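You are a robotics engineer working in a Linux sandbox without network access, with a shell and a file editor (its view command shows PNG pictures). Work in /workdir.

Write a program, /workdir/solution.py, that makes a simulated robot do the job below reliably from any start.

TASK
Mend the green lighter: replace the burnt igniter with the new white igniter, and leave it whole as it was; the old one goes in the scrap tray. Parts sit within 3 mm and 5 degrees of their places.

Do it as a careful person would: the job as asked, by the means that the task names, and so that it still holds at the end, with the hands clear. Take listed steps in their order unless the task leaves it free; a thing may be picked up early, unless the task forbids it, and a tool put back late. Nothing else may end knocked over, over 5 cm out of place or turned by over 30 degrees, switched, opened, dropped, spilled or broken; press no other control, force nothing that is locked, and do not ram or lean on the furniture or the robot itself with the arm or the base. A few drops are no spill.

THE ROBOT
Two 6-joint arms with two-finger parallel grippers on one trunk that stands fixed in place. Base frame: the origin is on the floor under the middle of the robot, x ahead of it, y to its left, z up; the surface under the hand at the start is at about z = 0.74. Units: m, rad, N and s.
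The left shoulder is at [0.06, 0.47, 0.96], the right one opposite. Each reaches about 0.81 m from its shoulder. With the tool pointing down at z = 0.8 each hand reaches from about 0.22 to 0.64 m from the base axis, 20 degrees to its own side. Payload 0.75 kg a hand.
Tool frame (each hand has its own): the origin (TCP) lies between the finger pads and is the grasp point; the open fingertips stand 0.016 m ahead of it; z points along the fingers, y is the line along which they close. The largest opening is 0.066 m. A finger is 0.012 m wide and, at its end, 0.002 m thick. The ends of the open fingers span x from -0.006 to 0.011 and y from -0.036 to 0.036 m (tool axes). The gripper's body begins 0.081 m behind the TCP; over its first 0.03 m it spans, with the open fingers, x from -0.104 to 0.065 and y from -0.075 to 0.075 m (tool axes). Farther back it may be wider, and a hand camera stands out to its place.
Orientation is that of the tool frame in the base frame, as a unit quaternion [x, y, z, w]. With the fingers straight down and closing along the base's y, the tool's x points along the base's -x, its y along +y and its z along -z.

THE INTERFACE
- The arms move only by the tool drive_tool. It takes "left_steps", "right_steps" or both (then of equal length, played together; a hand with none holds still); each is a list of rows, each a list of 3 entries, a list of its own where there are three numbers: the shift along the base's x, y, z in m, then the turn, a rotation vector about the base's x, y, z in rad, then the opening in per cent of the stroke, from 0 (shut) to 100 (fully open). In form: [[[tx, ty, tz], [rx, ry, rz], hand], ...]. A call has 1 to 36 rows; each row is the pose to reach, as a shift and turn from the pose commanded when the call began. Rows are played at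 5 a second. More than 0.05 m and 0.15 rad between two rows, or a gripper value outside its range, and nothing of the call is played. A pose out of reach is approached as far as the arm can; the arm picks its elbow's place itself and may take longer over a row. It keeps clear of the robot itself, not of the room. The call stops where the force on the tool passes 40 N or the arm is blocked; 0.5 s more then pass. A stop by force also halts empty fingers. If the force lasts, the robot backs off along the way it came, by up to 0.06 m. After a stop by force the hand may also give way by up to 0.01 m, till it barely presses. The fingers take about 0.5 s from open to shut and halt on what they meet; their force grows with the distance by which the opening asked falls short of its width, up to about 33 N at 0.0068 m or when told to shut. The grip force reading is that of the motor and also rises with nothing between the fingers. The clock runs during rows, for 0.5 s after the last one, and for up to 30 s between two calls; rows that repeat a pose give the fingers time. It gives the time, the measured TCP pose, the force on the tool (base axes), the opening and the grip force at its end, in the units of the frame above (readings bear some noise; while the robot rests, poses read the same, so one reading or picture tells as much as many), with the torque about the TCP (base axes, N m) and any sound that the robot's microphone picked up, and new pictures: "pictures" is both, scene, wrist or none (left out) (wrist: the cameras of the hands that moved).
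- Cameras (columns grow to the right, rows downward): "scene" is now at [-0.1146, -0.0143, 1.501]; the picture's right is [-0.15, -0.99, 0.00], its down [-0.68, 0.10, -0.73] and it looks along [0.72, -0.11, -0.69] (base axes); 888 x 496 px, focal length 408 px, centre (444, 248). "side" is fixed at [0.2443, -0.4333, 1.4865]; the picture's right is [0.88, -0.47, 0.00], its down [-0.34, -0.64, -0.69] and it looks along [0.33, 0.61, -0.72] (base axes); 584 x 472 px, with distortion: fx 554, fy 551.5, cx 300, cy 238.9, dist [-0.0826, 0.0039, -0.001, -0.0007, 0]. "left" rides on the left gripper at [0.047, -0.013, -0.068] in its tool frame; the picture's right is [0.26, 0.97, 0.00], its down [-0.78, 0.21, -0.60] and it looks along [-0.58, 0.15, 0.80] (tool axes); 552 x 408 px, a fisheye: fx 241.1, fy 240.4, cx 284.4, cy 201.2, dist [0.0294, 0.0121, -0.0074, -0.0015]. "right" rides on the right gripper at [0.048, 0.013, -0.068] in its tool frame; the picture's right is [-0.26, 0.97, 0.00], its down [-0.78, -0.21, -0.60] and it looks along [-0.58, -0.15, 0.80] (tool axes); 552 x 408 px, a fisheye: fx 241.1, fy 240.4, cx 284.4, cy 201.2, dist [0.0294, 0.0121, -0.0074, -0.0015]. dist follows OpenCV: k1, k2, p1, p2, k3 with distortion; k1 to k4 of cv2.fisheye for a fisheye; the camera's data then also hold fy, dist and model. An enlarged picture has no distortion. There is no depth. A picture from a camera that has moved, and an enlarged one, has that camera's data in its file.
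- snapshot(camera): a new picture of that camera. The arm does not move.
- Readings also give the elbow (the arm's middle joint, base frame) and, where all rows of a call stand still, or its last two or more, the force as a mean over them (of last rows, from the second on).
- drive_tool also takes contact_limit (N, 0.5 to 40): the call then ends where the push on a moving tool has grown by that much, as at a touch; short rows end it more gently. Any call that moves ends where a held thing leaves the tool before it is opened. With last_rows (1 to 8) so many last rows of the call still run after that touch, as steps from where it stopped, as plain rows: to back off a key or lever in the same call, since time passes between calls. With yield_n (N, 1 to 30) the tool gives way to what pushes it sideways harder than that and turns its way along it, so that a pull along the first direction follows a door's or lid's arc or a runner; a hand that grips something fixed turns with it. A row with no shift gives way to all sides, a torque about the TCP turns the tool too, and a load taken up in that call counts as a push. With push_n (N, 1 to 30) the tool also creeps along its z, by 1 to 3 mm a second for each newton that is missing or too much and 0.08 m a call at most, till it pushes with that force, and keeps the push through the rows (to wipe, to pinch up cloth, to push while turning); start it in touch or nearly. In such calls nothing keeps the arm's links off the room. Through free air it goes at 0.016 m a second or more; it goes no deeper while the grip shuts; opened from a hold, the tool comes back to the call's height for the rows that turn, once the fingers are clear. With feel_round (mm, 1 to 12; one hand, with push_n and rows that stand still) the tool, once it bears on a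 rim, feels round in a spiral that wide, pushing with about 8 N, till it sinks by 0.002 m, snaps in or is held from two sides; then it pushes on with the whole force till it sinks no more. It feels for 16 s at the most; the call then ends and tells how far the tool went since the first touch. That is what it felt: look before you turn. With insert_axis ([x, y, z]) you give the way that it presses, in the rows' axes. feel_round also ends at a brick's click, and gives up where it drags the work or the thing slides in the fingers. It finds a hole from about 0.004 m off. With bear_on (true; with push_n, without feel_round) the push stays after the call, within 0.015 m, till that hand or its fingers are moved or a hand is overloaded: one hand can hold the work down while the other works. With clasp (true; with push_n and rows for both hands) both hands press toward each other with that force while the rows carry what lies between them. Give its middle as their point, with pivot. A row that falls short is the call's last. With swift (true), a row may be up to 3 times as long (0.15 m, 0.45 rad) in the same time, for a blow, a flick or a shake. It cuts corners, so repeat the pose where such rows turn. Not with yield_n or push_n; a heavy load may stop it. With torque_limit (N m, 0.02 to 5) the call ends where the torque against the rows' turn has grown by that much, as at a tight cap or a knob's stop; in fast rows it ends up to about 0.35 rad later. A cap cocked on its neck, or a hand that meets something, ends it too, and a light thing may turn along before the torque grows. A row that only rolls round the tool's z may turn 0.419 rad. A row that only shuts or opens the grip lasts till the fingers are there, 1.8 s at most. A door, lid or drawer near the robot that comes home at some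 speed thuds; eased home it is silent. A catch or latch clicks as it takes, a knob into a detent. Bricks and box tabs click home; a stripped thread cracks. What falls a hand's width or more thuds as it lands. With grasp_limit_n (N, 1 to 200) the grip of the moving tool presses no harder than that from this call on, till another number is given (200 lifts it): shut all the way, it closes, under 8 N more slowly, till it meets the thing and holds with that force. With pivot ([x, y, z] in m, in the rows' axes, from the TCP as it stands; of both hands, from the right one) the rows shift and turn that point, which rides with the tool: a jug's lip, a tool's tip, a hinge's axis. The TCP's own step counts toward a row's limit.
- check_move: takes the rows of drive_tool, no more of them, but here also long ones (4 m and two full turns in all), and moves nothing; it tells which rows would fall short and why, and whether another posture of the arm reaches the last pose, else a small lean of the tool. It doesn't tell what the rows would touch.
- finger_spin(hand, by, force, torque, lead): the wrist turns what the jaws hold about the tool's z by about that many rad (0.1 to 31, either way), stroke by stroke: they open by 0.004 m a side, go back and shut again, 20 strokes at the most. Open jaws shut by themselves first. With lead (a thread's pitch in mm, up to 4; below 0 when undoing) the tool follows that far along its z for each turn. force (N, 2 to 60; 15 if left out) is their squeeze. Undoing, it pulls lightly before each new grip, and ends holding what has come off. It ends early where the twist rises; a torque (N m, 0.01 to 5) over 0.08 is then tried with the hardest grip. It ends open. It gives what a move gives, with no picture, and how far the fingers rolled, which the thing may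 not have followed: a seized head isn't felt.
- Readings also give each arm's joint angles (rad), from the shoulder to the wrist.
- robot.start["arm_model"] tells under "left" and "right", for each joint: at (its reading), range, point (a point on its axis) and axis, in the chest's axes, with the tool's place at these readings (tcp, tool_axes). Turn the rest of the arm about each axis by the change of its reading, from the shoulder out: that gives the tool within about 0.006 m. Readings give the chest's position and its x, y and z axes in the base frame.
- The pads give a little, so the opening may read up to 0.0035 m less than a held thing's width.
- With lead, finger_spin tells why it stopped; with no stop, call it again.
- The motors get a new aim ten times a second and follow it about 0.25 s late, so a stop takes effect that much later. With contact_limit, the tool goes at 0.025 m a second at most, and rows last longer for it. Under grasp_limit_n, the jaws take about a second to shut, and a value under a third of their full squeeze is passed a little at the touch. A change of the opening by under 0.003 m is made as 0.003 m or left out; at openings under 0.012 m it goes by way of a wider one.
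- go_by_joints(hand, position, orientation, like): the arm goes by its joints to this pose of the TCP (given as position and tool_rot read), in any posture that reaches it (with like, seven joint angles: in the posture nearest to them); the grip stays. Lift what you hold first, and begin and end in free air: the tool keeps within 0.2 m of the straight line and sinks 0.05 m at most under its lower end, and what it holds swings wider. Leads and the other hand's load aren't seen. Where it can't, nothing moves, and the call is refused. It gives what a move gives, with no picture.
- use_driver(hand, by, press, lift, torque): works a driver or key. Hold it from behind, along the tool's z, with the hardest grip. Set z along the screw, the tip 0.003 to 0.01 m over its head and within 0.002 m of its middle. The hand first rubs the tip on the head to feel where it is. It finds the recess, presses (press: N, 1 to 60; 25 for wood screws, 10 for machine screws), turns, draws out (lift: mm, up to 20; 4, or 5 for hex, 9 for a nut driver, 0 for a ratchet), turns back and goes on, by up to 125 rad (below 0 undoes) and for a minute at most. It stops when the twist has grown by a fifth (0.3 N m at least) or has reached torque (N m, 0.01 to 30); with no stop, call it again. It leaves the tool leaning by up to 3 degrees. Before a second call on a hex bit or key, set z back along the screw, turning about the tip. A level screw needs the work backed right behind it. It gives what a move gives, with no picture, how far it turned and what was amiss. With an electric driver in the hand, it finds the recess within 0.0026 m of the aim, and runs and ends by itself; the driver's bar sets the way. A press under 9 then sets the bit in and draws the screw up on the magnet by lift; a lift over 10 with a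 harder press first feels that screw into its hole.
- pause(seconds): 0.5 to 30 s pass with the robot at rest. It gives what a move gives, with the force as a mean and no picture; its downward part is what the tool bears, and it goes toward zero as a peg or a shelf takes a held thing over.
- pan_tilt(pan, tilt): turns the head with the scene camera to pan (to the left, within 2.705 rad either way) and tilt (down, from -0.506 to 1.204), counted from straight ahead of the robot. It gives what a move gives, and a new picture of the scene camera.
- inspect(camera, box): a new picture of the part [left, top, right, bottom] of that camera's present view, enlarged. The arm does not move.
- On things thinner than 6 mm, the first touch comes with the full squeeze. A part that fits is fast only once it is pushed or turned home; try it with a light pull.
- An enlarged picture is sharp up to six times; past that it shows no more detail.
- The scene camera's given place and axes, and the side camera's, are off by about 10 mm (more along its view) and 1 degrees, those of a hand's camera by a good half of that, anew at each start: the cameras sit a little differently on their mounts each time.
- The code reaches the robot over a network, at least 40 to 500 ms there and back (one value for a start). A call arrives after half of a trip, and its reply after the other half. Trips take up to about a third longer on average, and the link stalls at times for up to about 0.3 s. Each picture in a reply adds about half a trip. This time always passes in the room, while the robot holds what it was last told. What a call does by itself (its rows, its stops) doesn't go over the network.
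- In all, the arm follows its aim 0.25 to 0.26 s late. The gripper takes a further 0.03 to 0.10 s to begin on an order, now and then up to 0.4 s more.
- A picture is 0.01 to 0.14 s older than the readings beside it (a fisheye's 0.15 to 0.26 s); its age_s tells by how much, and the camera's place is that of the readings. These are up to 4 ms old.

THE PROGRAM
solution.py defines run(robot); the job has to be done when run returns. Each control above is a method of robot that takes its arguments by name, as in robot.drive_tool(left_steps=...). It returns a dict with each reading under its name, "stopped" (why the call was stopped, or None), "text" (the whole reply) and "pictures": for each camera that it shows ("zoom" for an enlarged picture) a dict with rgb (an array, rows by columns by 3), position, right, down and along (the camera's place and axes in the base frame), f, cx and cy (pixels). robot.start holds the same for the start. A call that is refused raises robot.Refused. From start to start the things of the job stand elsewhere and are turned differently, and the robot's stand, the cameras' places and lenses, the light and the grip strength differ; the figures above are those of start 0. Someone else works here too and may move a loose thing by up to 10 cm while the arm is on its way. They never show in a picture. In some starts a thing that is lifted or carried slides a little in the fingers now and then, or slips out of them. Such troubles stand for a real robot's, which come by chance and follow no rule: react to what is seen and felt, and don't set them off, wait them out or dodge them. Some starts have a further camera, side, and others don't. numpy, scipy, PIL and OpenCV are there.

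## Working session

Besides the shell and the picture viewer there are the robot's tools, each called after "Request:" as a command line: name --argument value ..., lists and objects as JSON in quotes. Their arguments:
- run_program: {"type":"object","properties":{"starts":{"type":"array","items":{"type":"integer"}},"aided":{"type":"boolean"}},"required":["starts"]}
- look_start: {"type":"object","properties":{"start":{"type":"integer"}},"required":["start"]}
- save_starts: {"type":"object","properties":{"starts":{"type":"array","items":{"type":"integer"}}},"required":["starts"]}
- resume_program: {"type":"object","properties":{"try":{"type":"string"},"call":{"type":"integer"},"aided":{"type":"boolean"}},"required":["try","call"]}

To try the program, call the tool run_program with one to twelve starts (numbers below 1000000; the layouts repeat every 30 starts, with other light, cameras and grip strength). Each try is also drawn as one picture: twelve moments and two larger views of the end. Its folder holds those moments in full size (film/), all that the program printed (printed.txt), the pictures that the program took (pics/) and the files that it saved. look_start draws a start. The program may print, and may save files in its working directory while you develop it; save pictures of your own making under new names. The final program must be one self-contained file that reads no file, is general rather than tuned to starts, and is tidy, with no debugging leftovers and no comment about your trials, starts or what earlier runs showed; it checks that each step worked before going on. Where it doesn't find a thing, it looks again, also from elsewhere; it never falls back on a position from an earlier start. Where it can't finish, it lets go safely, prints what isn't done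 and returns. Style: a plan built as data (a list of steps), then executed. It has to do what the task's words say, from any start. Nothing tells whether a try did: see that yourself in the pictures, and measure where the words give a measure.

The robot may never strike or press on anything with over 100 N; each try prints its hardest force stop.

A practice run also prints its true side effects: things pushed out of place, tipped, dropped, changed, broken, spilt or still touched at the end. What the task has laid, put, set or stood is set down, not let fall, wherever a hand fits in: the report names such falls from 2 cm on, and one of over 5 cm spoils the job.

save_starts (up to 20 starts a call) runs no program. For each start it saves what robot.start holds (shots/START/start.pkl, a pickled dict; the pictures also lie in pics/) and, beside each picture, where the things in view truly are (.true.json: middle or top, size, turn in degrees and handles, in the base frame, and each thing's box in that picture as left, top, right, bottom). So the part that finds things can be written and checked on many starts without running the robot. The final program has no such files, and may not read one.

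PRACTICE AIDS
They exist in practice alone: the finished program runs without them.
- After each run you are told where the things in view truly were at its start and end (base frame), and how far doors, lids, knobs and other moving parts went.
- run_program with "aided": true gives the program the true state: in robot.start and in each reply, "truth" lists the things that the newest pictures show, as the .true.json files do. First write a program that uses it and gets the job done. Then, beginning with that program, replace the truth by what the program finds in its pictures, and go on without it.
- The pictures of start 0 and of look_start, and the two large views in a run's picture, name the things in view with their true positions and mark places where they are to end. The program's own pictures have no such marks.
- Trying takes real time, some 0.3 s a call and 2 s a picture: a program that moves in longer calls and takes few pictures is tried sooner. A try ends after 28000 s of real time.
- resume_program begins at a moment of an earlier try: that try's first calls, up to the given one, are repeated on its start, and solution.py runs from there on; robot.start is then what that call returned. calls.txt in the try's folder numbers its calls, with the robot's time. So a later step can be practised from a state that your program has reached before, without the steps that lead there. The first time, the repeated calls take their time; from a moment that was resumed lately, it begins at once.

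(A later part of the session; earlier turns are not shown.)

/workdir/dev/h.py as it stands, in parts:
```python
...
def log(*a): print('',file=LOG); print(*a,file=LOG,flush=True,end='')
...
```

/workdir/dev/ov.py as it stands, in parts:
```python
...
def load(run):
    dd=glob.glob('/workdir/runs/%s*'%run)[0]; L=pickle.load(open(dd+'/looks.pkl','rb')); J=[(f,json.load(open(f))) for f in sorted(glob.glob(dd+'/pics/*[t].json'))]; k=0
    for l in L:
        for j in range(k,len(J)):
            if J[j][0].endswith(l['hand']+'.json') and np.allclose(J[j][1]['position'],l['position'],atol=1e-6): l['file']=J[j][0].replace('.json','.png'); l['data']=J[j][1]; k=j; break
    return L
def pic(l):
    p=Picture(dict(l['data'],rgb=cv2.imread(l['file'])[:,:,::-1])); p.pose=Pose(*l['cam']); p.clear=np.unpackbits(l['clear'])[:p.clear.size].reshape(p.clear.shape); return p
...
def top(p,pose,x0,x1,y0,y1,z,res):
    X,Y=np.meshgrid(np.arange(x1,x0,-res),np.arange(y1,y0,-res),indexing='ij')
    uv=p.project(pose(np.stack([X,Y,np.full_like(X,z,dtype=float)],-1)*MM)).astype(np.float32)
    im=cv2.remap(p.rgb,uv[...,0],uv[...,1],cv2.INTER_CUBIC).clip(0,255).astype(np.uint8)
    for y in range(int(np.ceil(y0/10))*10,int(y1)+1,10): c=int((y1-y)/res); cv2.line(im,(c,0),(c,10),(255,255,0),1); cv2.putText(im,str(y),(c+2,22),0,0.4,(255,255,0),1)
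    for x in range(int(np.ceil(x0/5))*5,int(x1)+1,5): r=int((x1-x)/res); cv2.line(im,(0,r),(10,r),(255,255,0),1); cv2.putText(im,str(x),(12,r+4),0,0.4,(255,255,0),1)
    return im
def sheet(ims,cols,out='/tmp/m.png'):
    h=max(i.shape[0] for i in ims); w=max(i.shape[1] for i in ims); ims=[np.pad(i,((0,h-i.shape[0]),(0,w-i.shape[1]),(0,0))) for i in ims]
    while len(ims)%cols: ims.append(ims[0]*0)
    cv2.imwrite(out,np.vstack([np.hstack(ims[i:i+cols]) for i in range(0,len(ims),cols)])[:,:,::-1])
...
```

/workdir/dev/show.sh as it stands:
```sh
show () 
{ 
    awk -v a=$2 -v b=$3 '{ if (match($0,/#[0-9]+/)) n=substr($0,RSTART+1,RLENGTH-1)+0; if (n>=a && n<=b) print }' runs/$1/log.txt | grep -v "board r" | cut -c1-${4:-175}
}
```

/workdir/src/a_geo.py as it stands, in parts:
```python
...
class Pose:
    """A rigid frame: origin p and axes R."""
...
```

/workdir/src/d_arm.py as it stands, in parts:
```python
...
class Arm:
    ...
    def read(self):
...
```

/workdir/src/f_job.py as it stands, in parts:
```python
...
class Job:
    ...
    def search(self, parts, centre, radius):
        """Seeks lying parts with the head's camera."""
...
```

```bash
cd /workdir; python3 - <<'E'
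import sys; sys.argv=['x']
exec(open('dev/ov.py').read())
L=load('113_start160')
ims=[]
for i in (109,141,144):
    l=L[i]; ims.append(top(pic(l),Pose(*l['pose']),-32,32,-10,110,20,0.1))
sheet(ims,1)
E
python3 - <<'E'
import glob,re
rows=[]
for f in sorted(glob.glob('/workdir/runs/*/log.txt')):
    step=None; L=open(f).read().split('\n')
    for i,l in enumerate(L):
        m=re.match(r'=== (\d+)',l)
        if m: step=int(m.group(1))
        if step==8 and 'SEAT' in l:
            m=re.search(r'SEAT \[(\S+) (\S+) (\S+)\]',l); t=L[i+1]
            g=lambda n:re.search(n+r' \[(\S+) (\S+) (\S+)\] y(\S+) t(\S+)',t)
            w,r,s=g('white ign'),g('red trigg'),g('green lig')
            if w and r and s: rows.append((f.split('/')[-2],*map(float,m.groups()),int(w.group(2))-int(s.group(2)),int(w.group(5)),int(r.group(3))))
for r in sorted(rows,key=lambda r:r[2]): print(*r)
E
```

```text
058_start9 0.7 -4.4 6.8 64 0 758
065_start19 -1.0 -2.6 5.8 64 0 758
058_start9 0.6 -2.3 6.9 64 0 758
065_start19 -0.3 -1.6 5.3 64 0 758
060_start16 -0.6 -1.2 5.7 63 0 758
058_start9 -3.7 -0.8 6.8 64 0 758
058_start9 -4.9 -0.7 6.5 64 0 758
068_start37 0.5 0.1 4.3 63 0 757
082_start73 -0.1 0.1 1.5 63 0 754
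045_start4 -0.1 0.2 1.0 64 0 754
069_start38 0.2 0.2 2.7 63 4 756
082_start72 0.2 0.2 1.5 64 0 754
059_start14 0.1 0.3 1.7 63 0 754
060_start16 0.5 0.3 1.2 63 0 754
113_start139 -0.2 0.3 3.0 63 2 756
113_start159 0.5 0.3 0.9 64 0 754
043_start0 0.1 0.4 1.1 64 0 754
065_start30 0.3 0.4 1.2 64 0 754
090_start96 0.1 0.4 2.2 64 0 754
059_start15 0.4 0.5 1.3 64 0 754
076_start64 -0.0 0.5 2.8 63 3 756
089_start96 0.4 0.5 3.4 63 6 756
096_start102 0.0 0.5 1.5 63 0 754
045_start2 0.2 0.6 1.6 64 0 754
054_start5 0.3 0.6 1.2 64 0 754
084_start95 0.5 0.6 1.1 64 0 754
113_start163 -0.3 0.6 1.1 65 7 754
044_start0 0.5 0.7 1.0 64 0 754
054_start8 -0.3 0.7 1.2 64 0 754
054_start9 0.6 0.7 2.5 63 0 754
075_start60 0.4 0.7 0.8 64 0 754
082_start71 0.3 0.7 0.8 63 0 754
113_start161 0.3 0.7 0.8 64 0 754
044_start1 0.2 0.8 0.9 63 0 754
058_start9 5.0 0.8 7.9 64 0 759
070_start42 0.4 0.8 0.8 63 0 754
075_start46 -0.1 0.8 0.9 63 0 754
075_start49 0.6 0.8 0.8 64 0 754
076_start63 0.0 0.8 1.0 64 0 754
077_start68 0.5 0.8 1.1 63 0 754
082_start74 0.3 0.8 1.3 64 0 754
083_start77 0.5 0.8 1.1 64 0 754
084_start98 0.7 0.8 0.8 63 0 754
095_start96 0.7 0.8 1.7 64 0 754
096_start100 0.1 0.8 0.9 64 0 754
104_start132 0.7 0.8 1.0 62 0 754
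113_start139 0.3 0.8 1.0 63 0 754
043_start1 0.3 0.9 0.9 63 0 753
054_start9 0.4 0.9 2.0 64 0 754
059_start13 0.2 0.9 0.8 64 0 754
060_start17 0.3 0.9 1.1 64 0 754
065_start18 0.6 0.9 2.2 64 0 754
065_start19 0.2 0.9 1.1 64 0 754
068_start34 0.1 0.9 1.4 63 0 754
068_start35 0.4 0.9 1.7 63 0 754
070_start38 0.2 0.9 0.7 63 0 754
076_start47 0.2 0.9 1.0 63 0 754
076_start62 0.3 0.9 1.5 64 0 754
077_start65 -0.1 0.9 0.8 64 0 754
077_start67 0.5 0.9 1.4 63 0 754
082_start75 0.4 0.9 0.9 63 0 754
083_start90 0.1 0.9 0.9 64 0 754
083_start91 0.3 0.9 1.1 63 0 754
092_start96 0.8 0.9 1.7 63 0 754
104_start127 0.3 0.9 1.2 64 0 754
104_start131 0.2 0.9 1.7 63 0 754
113_start160 0.5 0.9 1.1 67 7 754
113_start162 0.0 0.9 1.5 64 0 754
054_start3 0.2 1.0 1.1 63 0 754
054_start9 0.4 1.0 2.1 64 0 754
054_start9 0.5 1.0 2.3 63 0 754
054_start9 0.4 1.0 2.1 64 0 754
065_start31 -0.1 1.0 1.7 63 0 754
068_start36 0.3 1.0 1.1 66 7 754
070_start40 0.6 1.0 1.8 63 0 754
070_start43 0.0 1.0 1.0 64 0 754
076_start61 0.7 1.0 2.6 63 0 755
077_start70 0.3 1.0 1.0 63 0 754
083_start78 0.1 1.0 0.9 64 0 754
083_start92 0.4 1.0 1.6 63 0 754
084_start94 0.7 1.0 1.7 63 0 754
084_start97 0.5 1.0 1.6 63 0 754
096_start101 0.1 1.0 1.5 63 0 754
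096_start99 0.4 1.0 1.3 64 0 754
054_start9 0.3 1.1 1.9 63 0 754
054_start9 0.6 1.1 2.1 63 0 754
059_start10 0.6 1.1 1.1 64 0 754
059_start12 0.1 1.1 2.0 63 0 754
065_start32 0.4 1.1 1.0 64 0 754
068_start39 0.6 1.1 1.7 63 0 754
075_start45 -0.1 1.1 1.3 63 0 754
075_start48 0.4 1.1 1.2 63 0 754
076_start48 0.4 1.1 1.2 64 0 754
077_start66 0.4 1.1 1.8 64 0 754
082_start76 0.0 1.1 1.6 61 0 754
096_start103 0.2 1.1 2.3 64 0 754
054_start9 0.6 1.2 2.3 64 0 754
054_start9 0.4 1.2 2.2 64 0 754
054_start9 -0.2 1.2 2.0 63 0 754
054_start9 0.4 1.2 2.4 64 0 754
054_start9 0.4 1.2 2.4 64 0 754
054_start9 0.3 1.2 2.2 64 0 754
054_start9 0.7 1.2 2.4 63 0 754
070_start44 0.3 1.2 1.4 63 0 754
083_start79 0.2 1.2 1.1 63 0 754
088_start96 0.7 1.2 3.2 64 0 754
094_start96 0.6 1.2 2.3 64 0 754
096_start104 0.4 1.2 1.5 63 0 754
104_start128 -0.1 1.2 1.9 63 0 754
054_start6 0.3 1.3 1.3 64 0 754
054_start9 0.5 1.3 2.5 63 0 754
054_start9 0.3 1.3 2.5 64 0 754
054_start9 0.4 1.3 2.2 63 0 754
054_start9 0.6 1.3 2.8 64 0 754
054_start9 0.6 1.3 2.3 64 0 754
065_start33 0.7 1.3 2.9 63 0 754
070_start38 1.3 1.3 5.6 60 41 759
070_start41 -0.1 1.3 1.8 64 0 754
077_start69 0.5 1.3 1.7 63 0 754
084_start93 0.3 1.3 1.4 63 0 754
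054_start9 0.7 1.4 2.8 63 0 754
057_start9 0.1 1.4 3.0 64 0 754
059_start11 0.8 1.4 3.0 63 0 754
113_start160 1.4 1.4 5.9 64 0 759
082_start75 2.1 1.5 5.8 64 0 758
083_start79 1.7 1.6 6.0 64 0 759
065_start33 2.3 1.9 7.2 63 0 759
059_start10 2.4 2.1 5.9 64 0 759
058_start9 4.0 2.5 7.6 64 0 759
068_start36 1.4 2.5 5.8 60 45 759
076_start61 2.3 2.5 6.2 64 0 759
058_start9 -0.5 4.9 7.3 64 0 759
```

View /tmp/m.png

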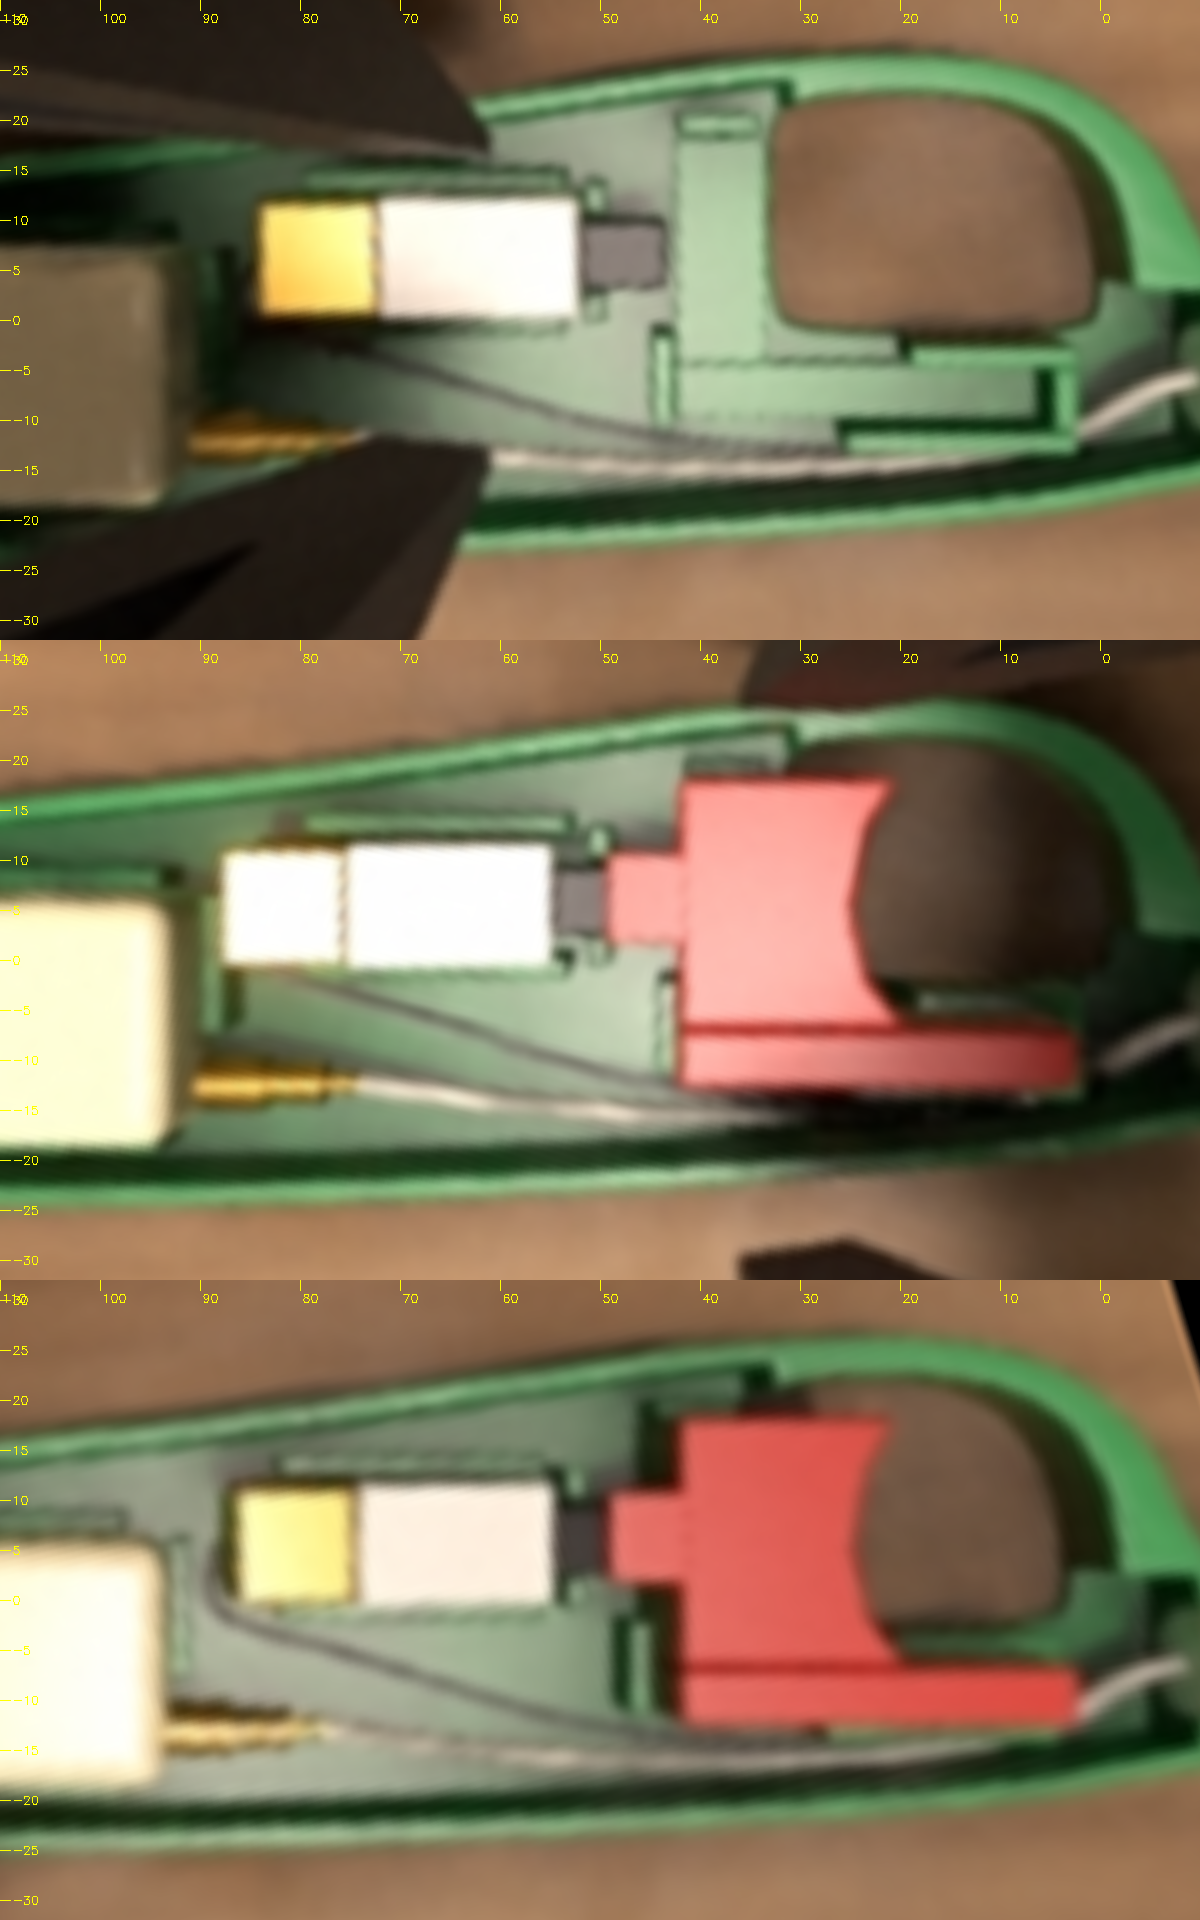

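```bash
cd /workdir; for r in 063_start16 065_start30 082_start71 084_start97 113_start161; do echo "---- $r"; awk '/^=== 10/{f=1} /^=== 11/{f=0} f' runs/$r/log.txt | grep -B5 -A3 -E "heard" | grep -v "board r" | cut -c1-200; done; grep -h "heard" runs/*/log.txt | sed -E 's/.*heard: //; s/ e\[.*//' | sort | uniq -c | sort -rn | head -20
```

```text
---- 063_start16
  #601 t651 R n2 tip[276.7 -114.1 748.7] F[-6 -13 12] w23.5  e[-6 45 -14 134 1 -144] miss [-0.3 -1.8 -1.1 -0.2 0.6 0.4] touch
  #602 t652 R n2 tip[277.9 -111.9 748.8] F[-8 -18 14] w23.5  e[0 49 -22 130 -1 -136] miss [-0.1 -4.9 -0.9 -0.3 0.7 0.3] touch
  #603 t653 R n2 tip[279.9 -102.5 749.2] F[-4 -8 8] w23.5  e[-6 47 -14 124 0 -137] miss [-0.3 -1.0 -0.1 -0.0 0.7 0.3] touch
  #604 t654 L n2 tip[295.3 -17.4 747.4] F[-2 6 -5] w48.9  e[-1 -30 -12 65 -15 -62]
  #605 t655 R n2 tip[280.2 -100.7 749.6] F[-2 -4 -2] w23.5  e[-12 7 -16 144 1 -160]
  #606 t656 L n2 tip[296.3 -18.6 748.9] F[6 -2 -7] w48.9 heard: pop e[2 -38 -9 71 -14 -68]
  #607 t657 R n2 tip[281.0 -100.4 750.2] F[-2 -9 -4] w23.5  e[-9 0 -16 149 2 -159]
  #608 t658 L n2 tip[297.1 -18.8 749.7] F[4 2 -7] w48.9  e[8 -39 -11 64 -13 -53]
  #609 t659 R n2 tip[281.5 -99.5 750.9] F[-1 -7 -4] w23.5 heard: snap e[-5 -2 -16 138 0 -147]
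  #610 t660 L n2 tip[298.0 -18.4 750.3] F[3 -2 2] w48.9  e[-6 -8 0 54 -12 -42]
  #611 t661 R n2 tip[282.5 -98.7 751.4] F[0 1 0] w23.5  e[-15 26 -9 129 3 -141]
  #612 t663 R n5 tip[283.3 -99.2 751.8] F[-2 1 0] w40.5  e[-11 27 -10 125 1 -134]
  #613 t664 R n2 tip[280.8 -98.5 764.9] F[2 3 -7] w40.5  e[-11 6 -9 121 5 -129] miss [-2.5 0.7 1.1 0.1 0.4 0.9] touch
  #614 t665 R n3 tip[278.8 -96.7 795.5] F[-1 -1 -7] w40.5  e[-14 6 -8 116 -9 -130] miss [-4.5 2.5 2.5 0.1 0.9 1.1] 
  #615 t666 L n2 tip[298.6 -17.5 749.6] F[2 -4 -1] w48.7  e[-11 -12 -2 52 -9 -49]
  #616 t668 L n5 tip[299.2 -17.2 749.5] F[2 -5 -1] w65.7 heard: snap e[-11 -12 -3 56 -7 -55]
  #617 t669 L n2 tip[299.2 -17.2 761.4] F[-1 0 -5] w65.7  e[-10 -35 -2 59 -12 -61] miss [-0.0 -0.0 -0.1 0.0 0.2 0.1] touch
  #618 t670 L n3 tip[299.6 -19.4 794.8] F[-1 0 -6] w65.7  e[-9 -36 -2 50 -15 -48] miss [0.5 -2.1 1.8 -0.4 0.1 -0.3] 
   TRUTH gas tank [296 42 752] y-96 t0 | white ign [305 -4 755] y-96 t0 | red trigg [297 -42 753] y-96 t0 | green cas [298 -11 760] y-96 t0 | nose coll [282 -96 753] y174 t90 | burnt ign [487 -132 761
---- 065_start30
  #318 t355 R n2 tip[352.5 -86.2 747.9] F[-8 -10 7] w23.4  e[-6 36 -18 105 -4 -107] miss [1.0 -1.6 -0.8 -0.1 -0.2 0.2] touch
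  #319 t356 R n2 tip[355.1 -83.7 748.3] F[-8 -18 11] w23.4  e[0 39 -22 114 -6 -113] miss [2.3 -4.5 -0.4 -0.4 -0.2 0.0] touch
  #320 t357 R n2 tip[358.4 -80.7 747.7] F[-11 -21 13] w23.4  e[3 41 -27 116 -9 -108] miss [2.2 -7.2 -0.8 -0.6 -0.2 0.2] touch
  #321 t358 L n2 tip[372.5 14.0 746.2] F[-2 10 -3] w48.9  e[7 -27 -8 55 -19 -55]
  #322 t359 R n2 tip[357.3 -72.7 750.2] F[-2 -2 -4] w23.4  e[-13 -4 -11 111 -8 -116]
  #323 t360 L n2 tip[370.5 9.7 748.2] F[4 0 -6] w48.9 heard: pop e[2 -33 -6 57 -15 -58]
  #324 t361 R n2 tip[357.6 -73.3 751.2] F[-4 -5 -6] w23.4  e[-7 -10 -11 116 -15 -117]
  #325 t362 L n2 tip[370.6 9.3 749.1] F[-1 7 -6] w48.9  e[8 -37 -6 54 -17 -55]
  #326 t363 R n2 tip[357.9 -72.9 751.9] F[1 -3 -3] w23.4  e[-3 -13 -10 116 -19 -116]
--
  #330 t367 R n2 tip[358.9 -72.6 753.1] F[-2 -10 -4] w23.4  e[4 -14 -12 121 -18 -120]
  #331 t368 L n2 tip[372.5 9.4 751.3] F[8 5 -5] w48.9  e[23 -38 -6 64 -21 -57]
  #332 t369 R n2 tip[358.6 -71.7 753.7] F[3 -8 -4] w23.4  e[7 -15 -12 118 -19 -109]
  #333 t370 L n2 tip[372.2 10.1 751.7] F[2 14 -4] w48.9  e[27 -38 -8 68 -24 -57]
  #334 t371 R n2 tip[358.8 -71.5 754.1] F[-2 -12 -4] w23.4  e[11 -16 -13 117 -18 -110]
  #335 t372 L n2 tip[372.4 9.6 752.3] F[6 12 -4] w48.9 heard: snap e[32 -39 -8 68 -24 -57]
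  #336 t373 R n2 tip[358.8 -71.6 754.3] F[2 -10 -4] w23.4  e[14 -17 -15 120 -18 -125]
  #337 t374 L n2 tip[373.4 11.3 751.3] F[1 1 3] w48.9  e[-7 -5 3 52 -19 -39]
  #338 t375 R n2 tip[359.8 -69.5 755.5] F[-5 -5 -2] w23.4  e[-10 14 -8 115 -11 -125]
  #339 t377 R n5 tip[360.3 -68.7 755.9] F[1 -1 0] w41.6  e[-12 14 -7 117 -8 -125]
  #340 t378 R n2 tip[360.9 -67.4 767.0] F[3 2 -6] w41.6  e[-11 -13 -7 89 1 -100] miss [0.6 1.3 -0.9 0.4 -0.1 -0.1] touch
  #341 t379 R n3 tip[362.3 -65.5 794.2] F[-2 -1 -7] w41.6  e[-11 -15 -2 99 -13 -107] miss [2.0 3.3 1.2 0.3 -0.0 0.3] 
  #342 t380 L n2 tip[372.9 11.4 751.0] F[-4 3 0] w48.9  e[-6 -13 1 47 -21 -46]
  #343 t382 L n5 tip[373.1 10.9 751.2] F[4 -2 0] w65.8 heard: snap e[-6 -13 0 43 -17 -39]
  #344 t384 L n2 tip[373.1 12.1 761.8] F[-1 -1 -6] w65.8  e[-6 -36 1 47 -18 -43] miss [-0.0 1.2 -1.5 0.4 0.0 -0.1] touch
  #345 t385 L n3 tip[374.2 10.3 792.8] F[2 -1 -5] w65.8  e[-6 -37 0 42 -20 -43] miss [1.0 -0.6 -0.2 0.1 0.1 0.0] 
   TRUTH white ign [386 25 755] y-94 t0 | red trigg [379 -13 753] y-94 t0 | green cas [379 17 760] y-94 t0 | nose coll [365 -68 753] y175 t90 | scrap tra [485 -135 762] y-90 t0 | green lig [374 -38 74
---- 082_start71
  #351 t378 L n2 tip[364.9 11.2 760.2] F[3 -2 4] w65.9  e[-3 6 15 57 -33 -55] miss [0.1 1.3 0.2 0.3 0.1 -0.0] 
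  #352 t379 L n2 tip[364.4 11.5 749.1] F[3 -3 2] w65.9  e[-2 4 12 54 -28 -48] miss [-0.4 1.6 -1.9 0.2 -0.0 -0.2] 
  #353 t380 L n2 tip[364.3 10.5 747.6] F[-5 8 4] w65.9  e[-3 9 -7 52 -24 -53] miss [-0.5 0.6 0.6 -0.1 -0.0 0.2] 
    fit[184] #354 L lighter r4 ok 0.99 n162 chi0 d[-0.1 -0.5 0.1 -0.0 0.0 -0.1] tipd[-0.0 -0.0 -0.1] [362.0 -42.5 740.0][0.0 0.0 -3.8]
  #355 t382 L n5 tip[364.9 9.8 747.8] F[-5 6 4] w48.8 heard: pop e[-4 9 -6 52 -21 -53]
  #356 t385 R n11 tip[349.7 -86.3 792.5] F[-5 -6 4] w65.9  e[-5 26 -17 48 -18 -49] miss [-3.4 -9.3 -12.4 -1.9 1.1 0.2] 
    fit[186] #357 R lighter r4 ok 0.96 n52 chi1 d[-0.9 1.6 0.8 0.0 -0.1 -0.1] tipd[0.5 -0.6 -0.7] [361.6 -41.5 740.0][-0.0 0.0 -3.9]
--
  #379 t407 R n2 tip[351.2 -75.3 748.6] F[-1 -10 0] w23.4  e[1 10 -21 74 -9 -71]
  #380 t408 L n2 tip[365.1 7.8 748.0] F[1 9 0] w48.8  e[15 -9 -4 60 -25 -55]
  #381 t409 R n2 tip[351.1 -74.5 748.7] F[-3 -11 0] w23.4  e[3 3 -22 72 -7 -72]
  #382 t410 L n2 tip[365.2 7.7 747.9] F[2 12 -1] w48.8  e[20 -17 -5 62 -25 -53]
  #383 t411 R n2 tip[351.0 -74.4 748.7] F[-1 -9 -3] w23.4  e[5 -5 -23 78 -7 -73]
  #384 t412 L n2 tip[365.0 7.0 748.0] F[4 10 -2] w48.8 heard: snap e[23 -24 -5 60 -24 -53]
  #385 t413 R n2 tip[350.6 -74.2 749.0] F[-2 -13 -4] w23.4  e[8 -12 -24 81 -9 -84]
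  #386 t414 L n2 tip[365.6 7.8 748.5] F[2 -1 2] w48.8  e[-7 -13 8 52 -25 -43]
    fit[196] #387 L lighter(held) r4 ok 0.99 n144 chi0 d[-0.3 -0.2 0.2 -0.1 0.1 -0.3] tipd[0.0 0.0 0.0] [361.1 -44.9 741.1][-0.3 0.2 -5.5]
--
  #388 t415 R n2 tip[352.2 -72.9 750.2] F[-6 -7 -2] w23.4  e[-9 12 -17 71 -5 -81]
  #389 t417 R n5 tip[352.4 -71.7 751.0] F[-3 -2 0] w40.6  e[-9 12 -16 63 -4 -74]
  #390 t418 R n2 tip[349.4 -73.8 759.6] F[-2 -1 -5] w40.6  e[-9 -14 -14 65 -5 -72] miss [-3.1 -2.1 -3.4 -0.8 0.9 0.2] touch
  #391 t419 R n3 tip[352.0 -69.3 792.0] F[-2 0 -5] w40.6  e[-9 -18 -10 53 -5 -54] miss [-0.4 2.4 -1.0 -0.1 0.5 0.7] 
  #392 t420 L n2 tip[365.9 8.8 748.0] F[0 -1 -1] w48.8  e[-5 -14 5 52 -24 -49]
  #393 t422 L n5 tip[365.9 8.8 748.1] F[1 -1 -1] w65.9 heard: snap e[-5 -14 5 52 -24 -53]
  #394 t423 L n2 tip[367.1 7.5 761.6] F[2 -2 -5] w65.9  e[-5 -33 5 44 -17 -43] miss [1.2 -1.3 1.5 -0.4 -0.3 0.0] touch
  #395 t424 L n3 tip[367.1 6.5 793.9] F[-1 1 -7] w65.9  e[-5 -38 6 43 -23 -42] miss [1.2 -2.3 0.9 -0.4 -0.1 -0.1] 
   TRUTH white ign [365 15 755] y-95 t0 | red trigg [358 -22 753] y-95 t0 | green cas [358 8 759] y-95 t0 | nose coll [344 -78 753] y175 t90 | scrap tra [485 -135 762] y-90 t0 | green lig [353 -48 749
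---- 084_start97
  #351 t368 L n2 tip[367.1 -1.0 758.0] F[0 2 -6] w65.9  e[-4 -35 -8 36 -5 -39] miss [0.1 0.4 -2.0 0.1 0.2 0.3] 
  #352 t369 L n2 tip[367.5 -1.9 750.4] F[-4 5 3] w65.9  e[-5 8 -7 39 -6 -39] miss [0.5 -0.5 -0.5 -0.1 -0.2 -0.0] 
  #353 t370 L n2 tip[366.6 -0.3 744.9] F[-5 7 2] w65.9  e[-11 6 -7 44 -10 -44] miss [-0.4 1.0 -2.1 0.3 0.1 0.0] 
    fit[175] #354 L lighter r4 ok 1.00 n164 chi0 d[0.1 -0.1 -0.1 0.0 0.0 -0.0] tipd[-0.0 -0.0 0.1] [361.1 -53.1 740.0][-0.0 0.0 -7.3]
  #355 t372 L n5 tip[368.1 -0.7 745.3] F[-8 8 3] w48.9 heard: pop e[-10 5 -4 44 -9 -46]
  #356 t375 R n11 tip[346.1 -96.8 785.5] F[-4 -8 3] w65.8  e[-12 22 -3 85 -22 -94] miss [-3.8 -9.9 -19.5 -3.0 1.4 -0.3] 
    fit[177] #357 R lighter r4 ok 0.98 n52 chi1 d[1.3 2.6 0.8 0.1 -0.2 0.1] tipd[-0.7 -0.9 -0.7] [361.6 -51.5 740.0][-0.0 0.0 -7.2]
--
  #390 t405 L n2 tip[368.3 -1.2 745.6] F[2 16 -1] w48.9  e[30 -22 -11 58 -16 -42]
  #391 t406 R n2 tip[348.7 -83.6 748.5] F[-1 -16 -5] w23.5  e[11 -17 -16 138 -13 -131]
  #392 t407 L n2 tip[368.3 -1.1 745.8] F[1 19 -2] w48.7  e[34 -29 -12 61 -17 -41]
  #393 t408 R n2 tip[347.9 -83.4 749.1] F[-2 -15 -4] w23.5  e[13 -17 -17 139 -17 -140]
  #394 t409 L n2 tip[367.7 -1.1 745.7] F[3 18 -3] w48.7  e[37 -35 -11 70 -19 -48]
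  #395 t410 R n2 tip[347.9 -82.6 749.8] F[3 -13 -3] w23.7 heard: snap e[16 -18 -19 131 -16 -140]
  #396 t411 L n2 tip[369.9 -0.0 746.2] F[2 -2 4] w48.7  e[-7 -12 2 48 -19 -27]
    fit[189] #397 L lighter(held) r4 ok 1.00 n148 chi3 d[-1.1 -0.2 0.7 -0.6 0.1 -1.2] tipd[0.0 0.0 0.0] [361.2 -52.5 741.9][-0.7 -0.1 -10.0]
  #398 t412 R n2 tip[351.0 -81.8 751.1] F[3 2 -3] w23.7  e[-7 10 -2 106 -9 -117]
  #399 t413 R n5 tip[350.1 -82.3 750.8] F[0 -1 -2] w40.6  e[-8 10 -2 115 -11 -121]
  #400 t414 R n2 tip[349.2 -78.5 766.4] F[4 4 -6] w40.6  e[-11 -5 -2 107 -2 -114] miss [-0.9 3.8 3.6 0.8 -0.1 0.4] touch
  #401 t416 R n3 tip[347.7 -79.0 794.6] F[-2 -1 -6] w40.6  e[-15 -10 -11 85 -4 -89] miss [-2.4 3.3 1.6 1.1 0.4 0.8] 
  #402 t416 L n2 tip[371.4 -0.8 746.5] F[-2 3 -2] w48.6  e[-8 -12 -3 42 -10 -41]
  #403 t418 L n5 tip[371.6 -1.0 746.8] F[-2 2 -1] w65.7 heard: snap e[-8 -12 -2 41 -10 -44]
  #404 t419 L n2 tip[371.9 -0.8 759.0] F[3 -4 -5] w65.7  e[-7 -34 -2 40 -8 -40] miss [0.3 0.2 0.2 0.1 0.0 0.0] touch
  #405 t420 L n3 tip[372.5 -0.8 792.7] F[0 1 -6] w65.7  e[-7 -36 -4 41 -9 -36] miss [1.0 0.2 -0.3 0.1 -0.1 -0.2] 
   TRUTH white ign [377 3 755] y-99 t0 | red trigg [368 -34 753] y-99 t0 | green cas [370 -4 759] y-99 t0 | nose coll [349 -88 753] y171 t90 | scrap tra [485 -135 762] y-90 t0 | green lig [361 -60 749
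---- 113_start161
  #366 t456 R n2 tip[362.1 -85.1 747.5] F[-4 -7 0] w23.4  e[2 11 -19 84 -7 -88]
  #367 t457 L n2 tip[375.1 -3.5 748.2] F[0 10 -2] w49.0  e[18 -20 3 55 -29 -52]
  #368 t458 R n2 tip[361.7 -85.1 747.6] F[2 -6 -1] w23.4  e[5 4 -20 86 -9 -88]
  #369 t459 L n2 tip[375.2 -3.4 748.2] F[0 13 -2] w49.0  e[22 -26 2 59 -29 -52]
  #370 t460 R n2 tip[361.7 -85.1 747.6] F[-3 -13 -4] w23.4  e[6 -4 -22 93 -8 -96]
  #371 t461 L n2 tip[375.4 -3.2 748.3] F[10 4 -1] w49.0 heard: pop e[27 -32 0 62 -29 -50]
  #372 t462 R n2 tip[361.2 -84.8 748.0] F[-4 -15 -5] w23.4  e[12 -10 -22 86 -14 -80]
  #373 t464 L n2 tip[375.0 -3.5 748.5] F[5 12 -4] w49.0  e[30 -39 -2 62 -27 -47]
  #374 t465 R n2 tip[361.0 -84.5 748.9] F[1 -12 -4] w23.4  e[15 -10 -23 86 -17 -73]
  #375 t466 L n2 tip[375.2 -3.4 748.9] F[4 15 -4] w49.0  e[34 -41 -4 67 -27 -50]
  #376 t467 R n2 tip[361.1 -84.2 749.2] F[-2 -16 -3] w23.4  e[19 -11 -24 86 -17 -73]
  #377 t468 L n2 tip[375.2 -3.2 749.3] F[4 16 -6] w49.0  e[38 -41 -4 71 -29 -54]
  #378 t469 R n2 tip[361.2 -83.8 749.3] F[1 -15 -3] w23.4 heard: snap e[21 -13 -25 86 -15 -89]
  #379 t470 L n2 tip[375.3 -1.5 749.2] F[2 -2 4] w49.0  e[-5 -14 7 38 -31 -21]
    fit[183] #380 L lighter(held) r4 ok 1.00 n159 chi1 d[-0.7 -0.2 0.6 -0.5 0.1 -0.8] tipd[0.0 0.0 0.0] [370.9 -54.2 741.9][-0.8 -0.1 -5.2]
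  #381 t472 R n2 tip[361.7 -81.3 750.8] F[-3 -3 0] w23.4  e[-9 17 -11 79 -6 -90]
  #382 t474 R n5 tip[361.4 -80.8 750.9] F[-2 -2 -1] w41.4  e[-11 17 -10 82 -6 -92]
  #383 t475 R n2 tip[360.7 -81.2 761.8] F[3 4 -5] w41.4  e[-11 -6 -9 77 -4 -83] miss [-0.7 -0.4 -1.1 -0.2 0.2 0.1] touch
  #384 t477 R n3 tip[360.0 -79.6 792.6] F[-1 -2 -7] w41.4  e[-13 -6 -17 66 -3 -72] miss [-1.4 1.2 -0.4 0.1 0.2 0.3] 
  #385 t478 L n2 tip[376.8 0.2 748.9] F[6 -7 -1] w49.0  e[-4 -17 11 38 -26 -34]
  #386 t481 L n5 tip[376.5 1.6 747.8] F[-1 3 1] w65.9 heard: snap e[-4 -17 8 43 -25 -38]
  #387 t482 L n2 tip[378.3 -0.9 762.7] F[8 -9 -5] w65.9  e[-3 -34 7 30 -16 -26] miss [1.8 -2.4 2.9 -0.7 -0.5 -0.1] touch
  #388 t483 L n3 tip[376.3 1.2 791.8] F[1 0 -5] w65.9  e[-3 -38 1 31 -17 -32] miss [-0.2 -0.3 -1.2 -0.3 -0.0 0.1] 
   TRUTH white ign [378 10 755] y-94 t0 | red trigg [371 -28 753] y-94 t0 | green cas [371 3 759] y-94 t0 | nose coll [358 -83 753] y176 t90 | scrap tra [485 -135 762] y-90 t0 | green lig [367 -53 749
    249 pop
    175 snap
      7 pop stopped in row 2 (right hand): the force on the tool passed its limit at 40 N (the readings are from after the stop); the commanded pose is now the me
      2 snap stops so far: 1, the hardest at 40 N
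      1 thud
      1 pop stops so far: 1, the hardest at 40 N stopped in row 2 (right hand): the force on the tool passed its limit at 40 N (the readings are from after the stop); the commanded pose is now the me
      1 pop stopped in row 2 (right hand): the held thing left the tool; the commanded pose is now the measured one
      1 pop stopped in row 1 (right hand): the force on the tool passed its limit at 40 N (the readings are from after the stop); the commanded pose is now the me
```

```bash
cd /workdir; . dev/show.sh; show 113_start139 360 450 190 | grep -v "fit\[" | cut -c1-330
```

```text
  #361 t422 R n5 tip[332.6 -160.7 747.6] F[-5 -2 4] w23.5  e[-16 37 -11 129 12 -141]
  #363 t423 R n3 tip[336.2 -123.8 748.3] F[-5 -6 4] w23.5  e[-16 40 -17 138 10 -153] miss [-1.2 -1.5 -0.3 -0.3 -0.1 0.1] 
  #364 t424 R n3 tip[339.4 -97.9 747.6] F[-6 -6 3] w23.5  e[-14 36 -15 123 2 -136] miss [-1.7 -0.4 -1.6 0.0 0.5 0.3] 
  #365 t425 R n2 tip[341.5 -91.2 748.6] F[-6 -6 3] w23.5  e[-13 35 -16 119 1 -129] miss [-0.8 -0.6 -1.0 -0.0 0.3 0.1] touch
  #366 t426 R n2 tip[343.0 -86.2 748.8] F[-5 -7 4] w23.5  e[-12 36 -16 123 0 -134] miss [-0.1 -1.4 -1.1 -0.1 0.3 0.0] touch
  #367 t428 R n2 tip[344.0 -80.9 748.8] F[-5 -6 3] w23.5  e[-12 34 -14 125 0 -136] miss [0.0 -1.2 -1.5 -0.2 0.3 0.0] touch
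  #368 t429 R n2 tip[344.6 -77.1 749.0] F[-5 -6 3] w23.5  e[-12 35 -14 128 -6 -138] miss [0.0 -1.3 -1.2 -0.2 0.3 0.1] touch
  #369 t430 L n2 tip[363.8 8.5 746.8] F[-1 5 11] w48.8  e[5 11 0 34 -10 -39]
  #370 t431 R n2 tip[344.4 -76.5 748.4] F[-4 -7 4] w23.5  e[-9 35 -13 130 -8 -140]
  #371 t432 L n2 tip[362.4 7.4 747.0] F[-2 8 5] w48.8  e[6 7 -4 38 -10 -42]
  #372 t433 R n2 tip[343.6 -75.5 748.4] F[-6 -10 3] w23.5  e[-9 26 -16 132 -9 -142]
  #373 t434 L n2 tip[362.5 7.4 747.0] F[-5 12 5] w48.8  e[11 0 -7 42 -12 -44]
  #374 t435 R n2 tip[343.7 -75.5 748.5] F[-6 -11 2] w23.5  e[-7 17 -16 141 -10 -145]
  #375 t436 L n2 tip[362.9 7.5 747.0] F[-4 15 4] w48.8  e[15 -7 -7 51 -12 -49]
  #376 t438 R n2 tip[343.5 -75.3 748.9] F[-4 -11 -2] w23.5  e[-2 8 -16 134 -16 -138]
  #377 t439 L n2 tip[362.9 7.3 747.1] F[1 10 -1] w48.8  e[19 -15 -6 52 -14 -47]
  #378 t440 R n2 tip[343.1 -74.6 749.1] F[1 -10 -3] w23.5  e[0 -1 -17 133 -16 -136]
  #379 t441 L n2 tip[363.6 7.7 747.4] F[2 13 -2] w48.8  e[27 -22 -7 49 -14 -34]
  #380 t442 R n2 tip[343.5 -74.4 749.3] F[-2 -10 -5] w23.5  e[3 -9 -18 133 -15 -135]
  #381 t444 L n2 tip[353.2 -3.4 750.6] F[4 -1 1] w51.0  e[6 -29 0 44 -14 -47]
  #382 t445 R n2 tip[339.3 -67.5 752.1] F[1 -2 1] w23.7  e[-9 -12 -16 123 -13 -129]
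  #383 t446 L n2 tip[358.4 -0.7 751.4] F[-2 -6 3] w49.7  e[-24 -16 13 28 -14 -40]
  #385 t447 R n2 tip[343.0 -67.2 753.2] F[2 2 -1] w23.7  e[-15 16 -8 130 -3 -141]
  #386 t449 R n5 tip[343.2 -67.5 753.2] F[0 2 -2] w40.6  e[-14 16 -7 133 -4 -142]
  #387 t450 R n2 tip[339.4 -68.3 763.7] F[0 1 -7] w40.6  e[-14 -8 -8 117 -12 -121] miss [-3.8 -0.8 -1.5 -0.3 0.7 0.8] touch
  #388 t451 R n3 tip[340.5 -65.3 793.4] F[-1 0 -6] w40.6  e[-13 -9 -9 96 -12 -102] miss [-2.7 2.2 0.4 0.4 0.7 1.0] 
  #389 t452 L n2 tip[366.2 6.0 750.2] F[-2 2 -1] w49.5  e[-6 -17 1 38 -14 -39]
  #390 t454 L n5 tip[366.7 6.0 750.3] F[0 0 0] w65.5  e[-6 -17 0 38 -12 -39]
  #391 t455 L n2 tip[366.8 5.8 759.5] F[1 0 -6] w65.5  e[-6 -46 1 37 -5 -32] miss [0.2 -0.2 -2.8 0.0 -0.1 -0.2] touch
  #392 t457 L n3 tip[366.4 4.0 793.4] F[-1 1 -6] w65.5  e[-6 -43 -2 29 -11 -28] miss [-0.2 -2.0 0.4 -0.4 0.1 -0.2] 
   TRUTH white ign [381 23 755] y-99 t0 | red trigg [371 -15 753] y-99 t0 | green cas [374 16 760] y-99 t0 | nose coll [353 -72 753] y62 t92 | scrap tra [485 -135 762] y-90 t0 | green lig [3
   force 16
!!! TROUBLE the collar doesn't snap on
=== 10 push the collar home (call 392)
  #393 t460 L n16 tip[332.6 337.4 909.1] F[9 -3 -3] w65.5  e[-15 -16 15 28 -11 -39] miss [2.6 -2.6 9.1 -0.5 -1.7 -0.0] 
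  #394 t462 R n5 tip[365.6 -9.8 850.4] F[-7 -9 0] w65.7  e[-10 24 -7 56 -14 -55] miss [-2.7 2.6 -2.6 0.9 1.1 1.3] 
    seek lighter 0.97 [358.7 -40.9 740.0][0.0 0.0 -8.6]
  #396 t464 R n5 tip[343.2 -101.0 847.9] F[8 8 -3] w65.7  e[-15 -8 7 72 -14 -83] miss [1.7 0.3 4.9 0.2 -0.3 -0.8] 
    seek collar 0.87 [348.0 -71.9 740.0][0.0 0.0 -7.1]
  #398 t468 R n10 tip[332.6 -293.6 908.1] F[8 2 -3] w65.7  e[-21 6 13 41 -10 -66] miss [2.6 6.4 8.1 1.5 -1.3 0.4] 
  #399 t471 L n13 tip[369.8 63.4 839.2] F[-8 9 -1] w65.5  e[1 3 1 28 -18 -25] miss [0.2 5.5 -13.9 1.3 1.2 -0.1] 
    seek lighter 0.98 [359.8 -40.7 740.0][0.0 0.0 -8.6]
  #401 t473 L n4 tip[367.2 12.5 796.2] F[-8 10 1] w65.5  e[2 6 -7 33 -11 -28] miss [0.5 1.7 -0.8 0.1 -0.2 0.0] 
  #403 t475 L n2 tip[366.5 10.9 772.6] F[-6 8 4] w65.5  e[2 5 -5 35 -19 -31] miss [-0.2 0.6 -0.4 0.1 0.1 0.1] 
  #405 t476 L n2 tip[366.9 10.2 760.3] F[-6 9 3] w65.5  e[2 5 -3 36 -21 -33] miss [0.3 -0.0 0.3 0.0 0.1 0.1] 
  #406 t477 L n2 tip[366.9 9.8 751.0] F[-6 7 4] w65.5  e[1 4 -1 35 -20 -34] miss [0.3 -0.5 0.0 -0.0 0.0 0.1] 
  #407 t478 L n2 tip[367.1 9.2 747.0] F[3 -2 2] w65.5  e[0 4 9 35 -12 -35] miss [0.6 -1.1 -0.0 -0.2 -0.2 0.2] 
  #409 t480 L n5 tip[366.5 9.8 746.3] F[4 0 7] w49.1  e[0 3 7 33 -13 -33]
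  #410 t483 R n11 tip[344.5 -85.5 791.4] F[-5 -6 2] w65.7  e[-10 29 -9 80 -22 -85] miss [-1.9 -10.9 -13.6 -2.5 0.8 0.2] 
  #412 t485 R n2 tip[347.9 -73.5 797.2] F[-4 -6 3] w40.6  e[-11 28 -9 97 -18 -108] miss [0.6 -0.6 -0.8 -0.2 -0.1 -0.5] 
  #414 t487 R n2 tip[347.4 -76.7 775.2] F[1 1 3] w40.6  e[-13 37 -3 109 -15 -119] miss [1.2 -3.3 1.2 -0.3 -0.3 -0.5] 
  #416 t488 R n2 tip[346.9 -74.4 759.7] F[-5 -5 4] w40.6  e[-9 33 -14 114 -12 -119] miss [0.8 -1.0 -1.3 -0.2 -0.3 0.0] 
  #417 t489 R n2 tip[347.1 -73.9 751.7] F[-5 -6 4] w40.6  e[-9 34 -14 119 -10 -121] miss [1.0 -0.4 -0.3 -0.1 -0.3 0.1] 
  #418 t490 R n2 tip[346.5 -73.4 747.1] F[-4 -5 4] w40.6  e[-11 32 -13 119 -7 -127] miss [0.5 0.0 -0.9 -0.0 -0.2 -0.3] 
  #420 t492 R n5 tip[346.5 -72.5 746.8] F[-5 -6 4] w23.5  e[-12 30 -12 114 -6 -122]
  #422 t494 R n2 tip[345.9 -72.3 747.4] F[7 8 -8] w23.5  e[-8 -15 2 119 -15 -121] miss [-0.3 -1.1 -2.3 -0.4 0.2 0.2] touch
  #423 t495 L n2 tip[366.0 10.1 746.3] F[-4 9 8] w49.0  e[11 10 2 30 -12 -33]
  #424 t496 R n2 tip[344.7 -71.2 746.8] F[-5 -9 6] w23.5  e[-8 30 -10 127 -14 -133]
  #425 t497 L n2 tip[365.1 9.5 746.1] F[-2 9 6] w49.0  e[13 6 -1 37 -13 -38]
  #426 t498 R n2 tip[345.1 -70.8 747.0] F[-2 -8 4] w23.5  e[-4 20 -13 122 -14 -119]
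  #427 t499 L n2 tip[365.4 9.6 746.2] F[-4 14 5] w49.0  e[17 -1 -3 45 -14 -45]
  #428 t500 R n2 tip[345.0 -70.9 746.8] F[-4 -10 3] w23.5  e[-3 11 -13 136 -14 -136]
  #429 t502 L n2 tip[366.0 9.6 746.4] F[-4 15 3] w49.0  e[21 -9 -1 54 -15 -47]
  #430 t503 R n2 tip[344.4 -70.2 747.5] F[-3 -10 -1] w23.5  e[0 3 -13 132 -20 -131]
  #431 t504 L n2 tip[365.9 9.6 746.3] F[5 10 3] w49.0  e[26 -16 -1 58 -17 -43]
  #432 t505 R n2 tip[344.5 -70.3 747.6] F[2 -6 -2] w23.5  e[3 -6 -16 132 -19 -126]
  #433 t506 L n2 tip[365.8 9.5 746.4] F[-1 16 0] w49.0  e[31 -23 -2 58 -17 -43]
  #434 t507 R n2 tip[343.4 -70.2 747.4] F[-1 -12 -4] w23.5  e[3 -14 -18 144 -19 -142]
  #435 t508 L n2 tip[365.3 9.6 746.4] F[5 13 -2] w49.0  e[35 -30 -2 63 -20 -42]
  #436 t509 R n2 tip[342.9 -70.0 747.8] F[-1 -13 -5] w23.5  e[5 -17 -19 146 -21 -142]
  #437 t510 L n2 tip[365.2 9.4 746.7] F[8 14 -4] w49.0  e[39 -36 -3 67 -20 -43]
  #438 t512 R n2 tip[342.8 -70.3 748.1] F[-5 -18 -5] w23.5  e[6 -17 -21 158 -23 -153]
  #439 t512 L n2 tip[364.4 8.7 747.0] F[8 14 -4] w49.0 heard: snap e[42 -43 -5 66 -20 -49]
  #440 t514 R n2 tip[342.7 -70.1 748.4] F[-6 -18 -4] w23.5  e[9 -19 -21 160 -24 -165]
  #441 t515 L n2 tip[366.1 10.8 747.2] F[-1 3 5] w48.9  e[-2 -17 6 38 -20 -23]
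  #443 t516 R n2 tip[345.3 -67.0 751.0] F[1 -1 -2] w23.5  e[-8 11 -6 134 -19 -142]
  #444 t518 R n5 tip[344.9 -65.1 751.3] F[0 0 0] w40.6  e[-13 11 -6 132 -11 -142]
  #445 t519 R n2 tip[345.2 -65.3 762.8] F[2 1 -6] w40.6  e[-13 -12 -5 120 -11 -126] miss [0.3 -0.2 -0.5 -0.2 -0.0 -0.0] touch
  #446 t520 R n3 tip[345.7 -61.6 792.9] F[0 0 -6] w40.6  e[-15 -16 -5 102 -6 -109] miss [0.8 3.5 -0.1 0.4 -0.1 0.1] 
  #447 t522 L n2 tip[367.1 10.7 747.8] F[1 1 -2] w48.9  e[-3 -18 1 41 -15 -40]
  #448 t523 L n5 tip[367.3 10.7 747.9] F[1 -1 0] w65.9  e[-3 -18 2 43 -15 -42]
  #449 t524 L n2 tip[367.9 9.8 759.4] F[2 -4 -7] w65.9  e[-4 -44 2 28 -8 -23] miss [0.5 -0.9 -0.5 -0.2 -0.2 -0.1] touch
  #450 t526 L n3 tip[369.1 8.6 794.5] F[0 0 -6] w65.9  e[-4 -42 1 32 -9 -32] miss [1.8 -2.0 1.5 -0.3 -0.3 0.2] 
   TRUTH white ign [381 22 755] y-100 t0 | red trigg [371 -15 753] y-100 t0 | green cas [374 15 760] y-100 t0 | nose coll [352 -68 753] y149 t90 | scrap tra [485 -135 762] y-90 t0 | green li
   force 20
=== 11 put the lighter back (call 450)
```

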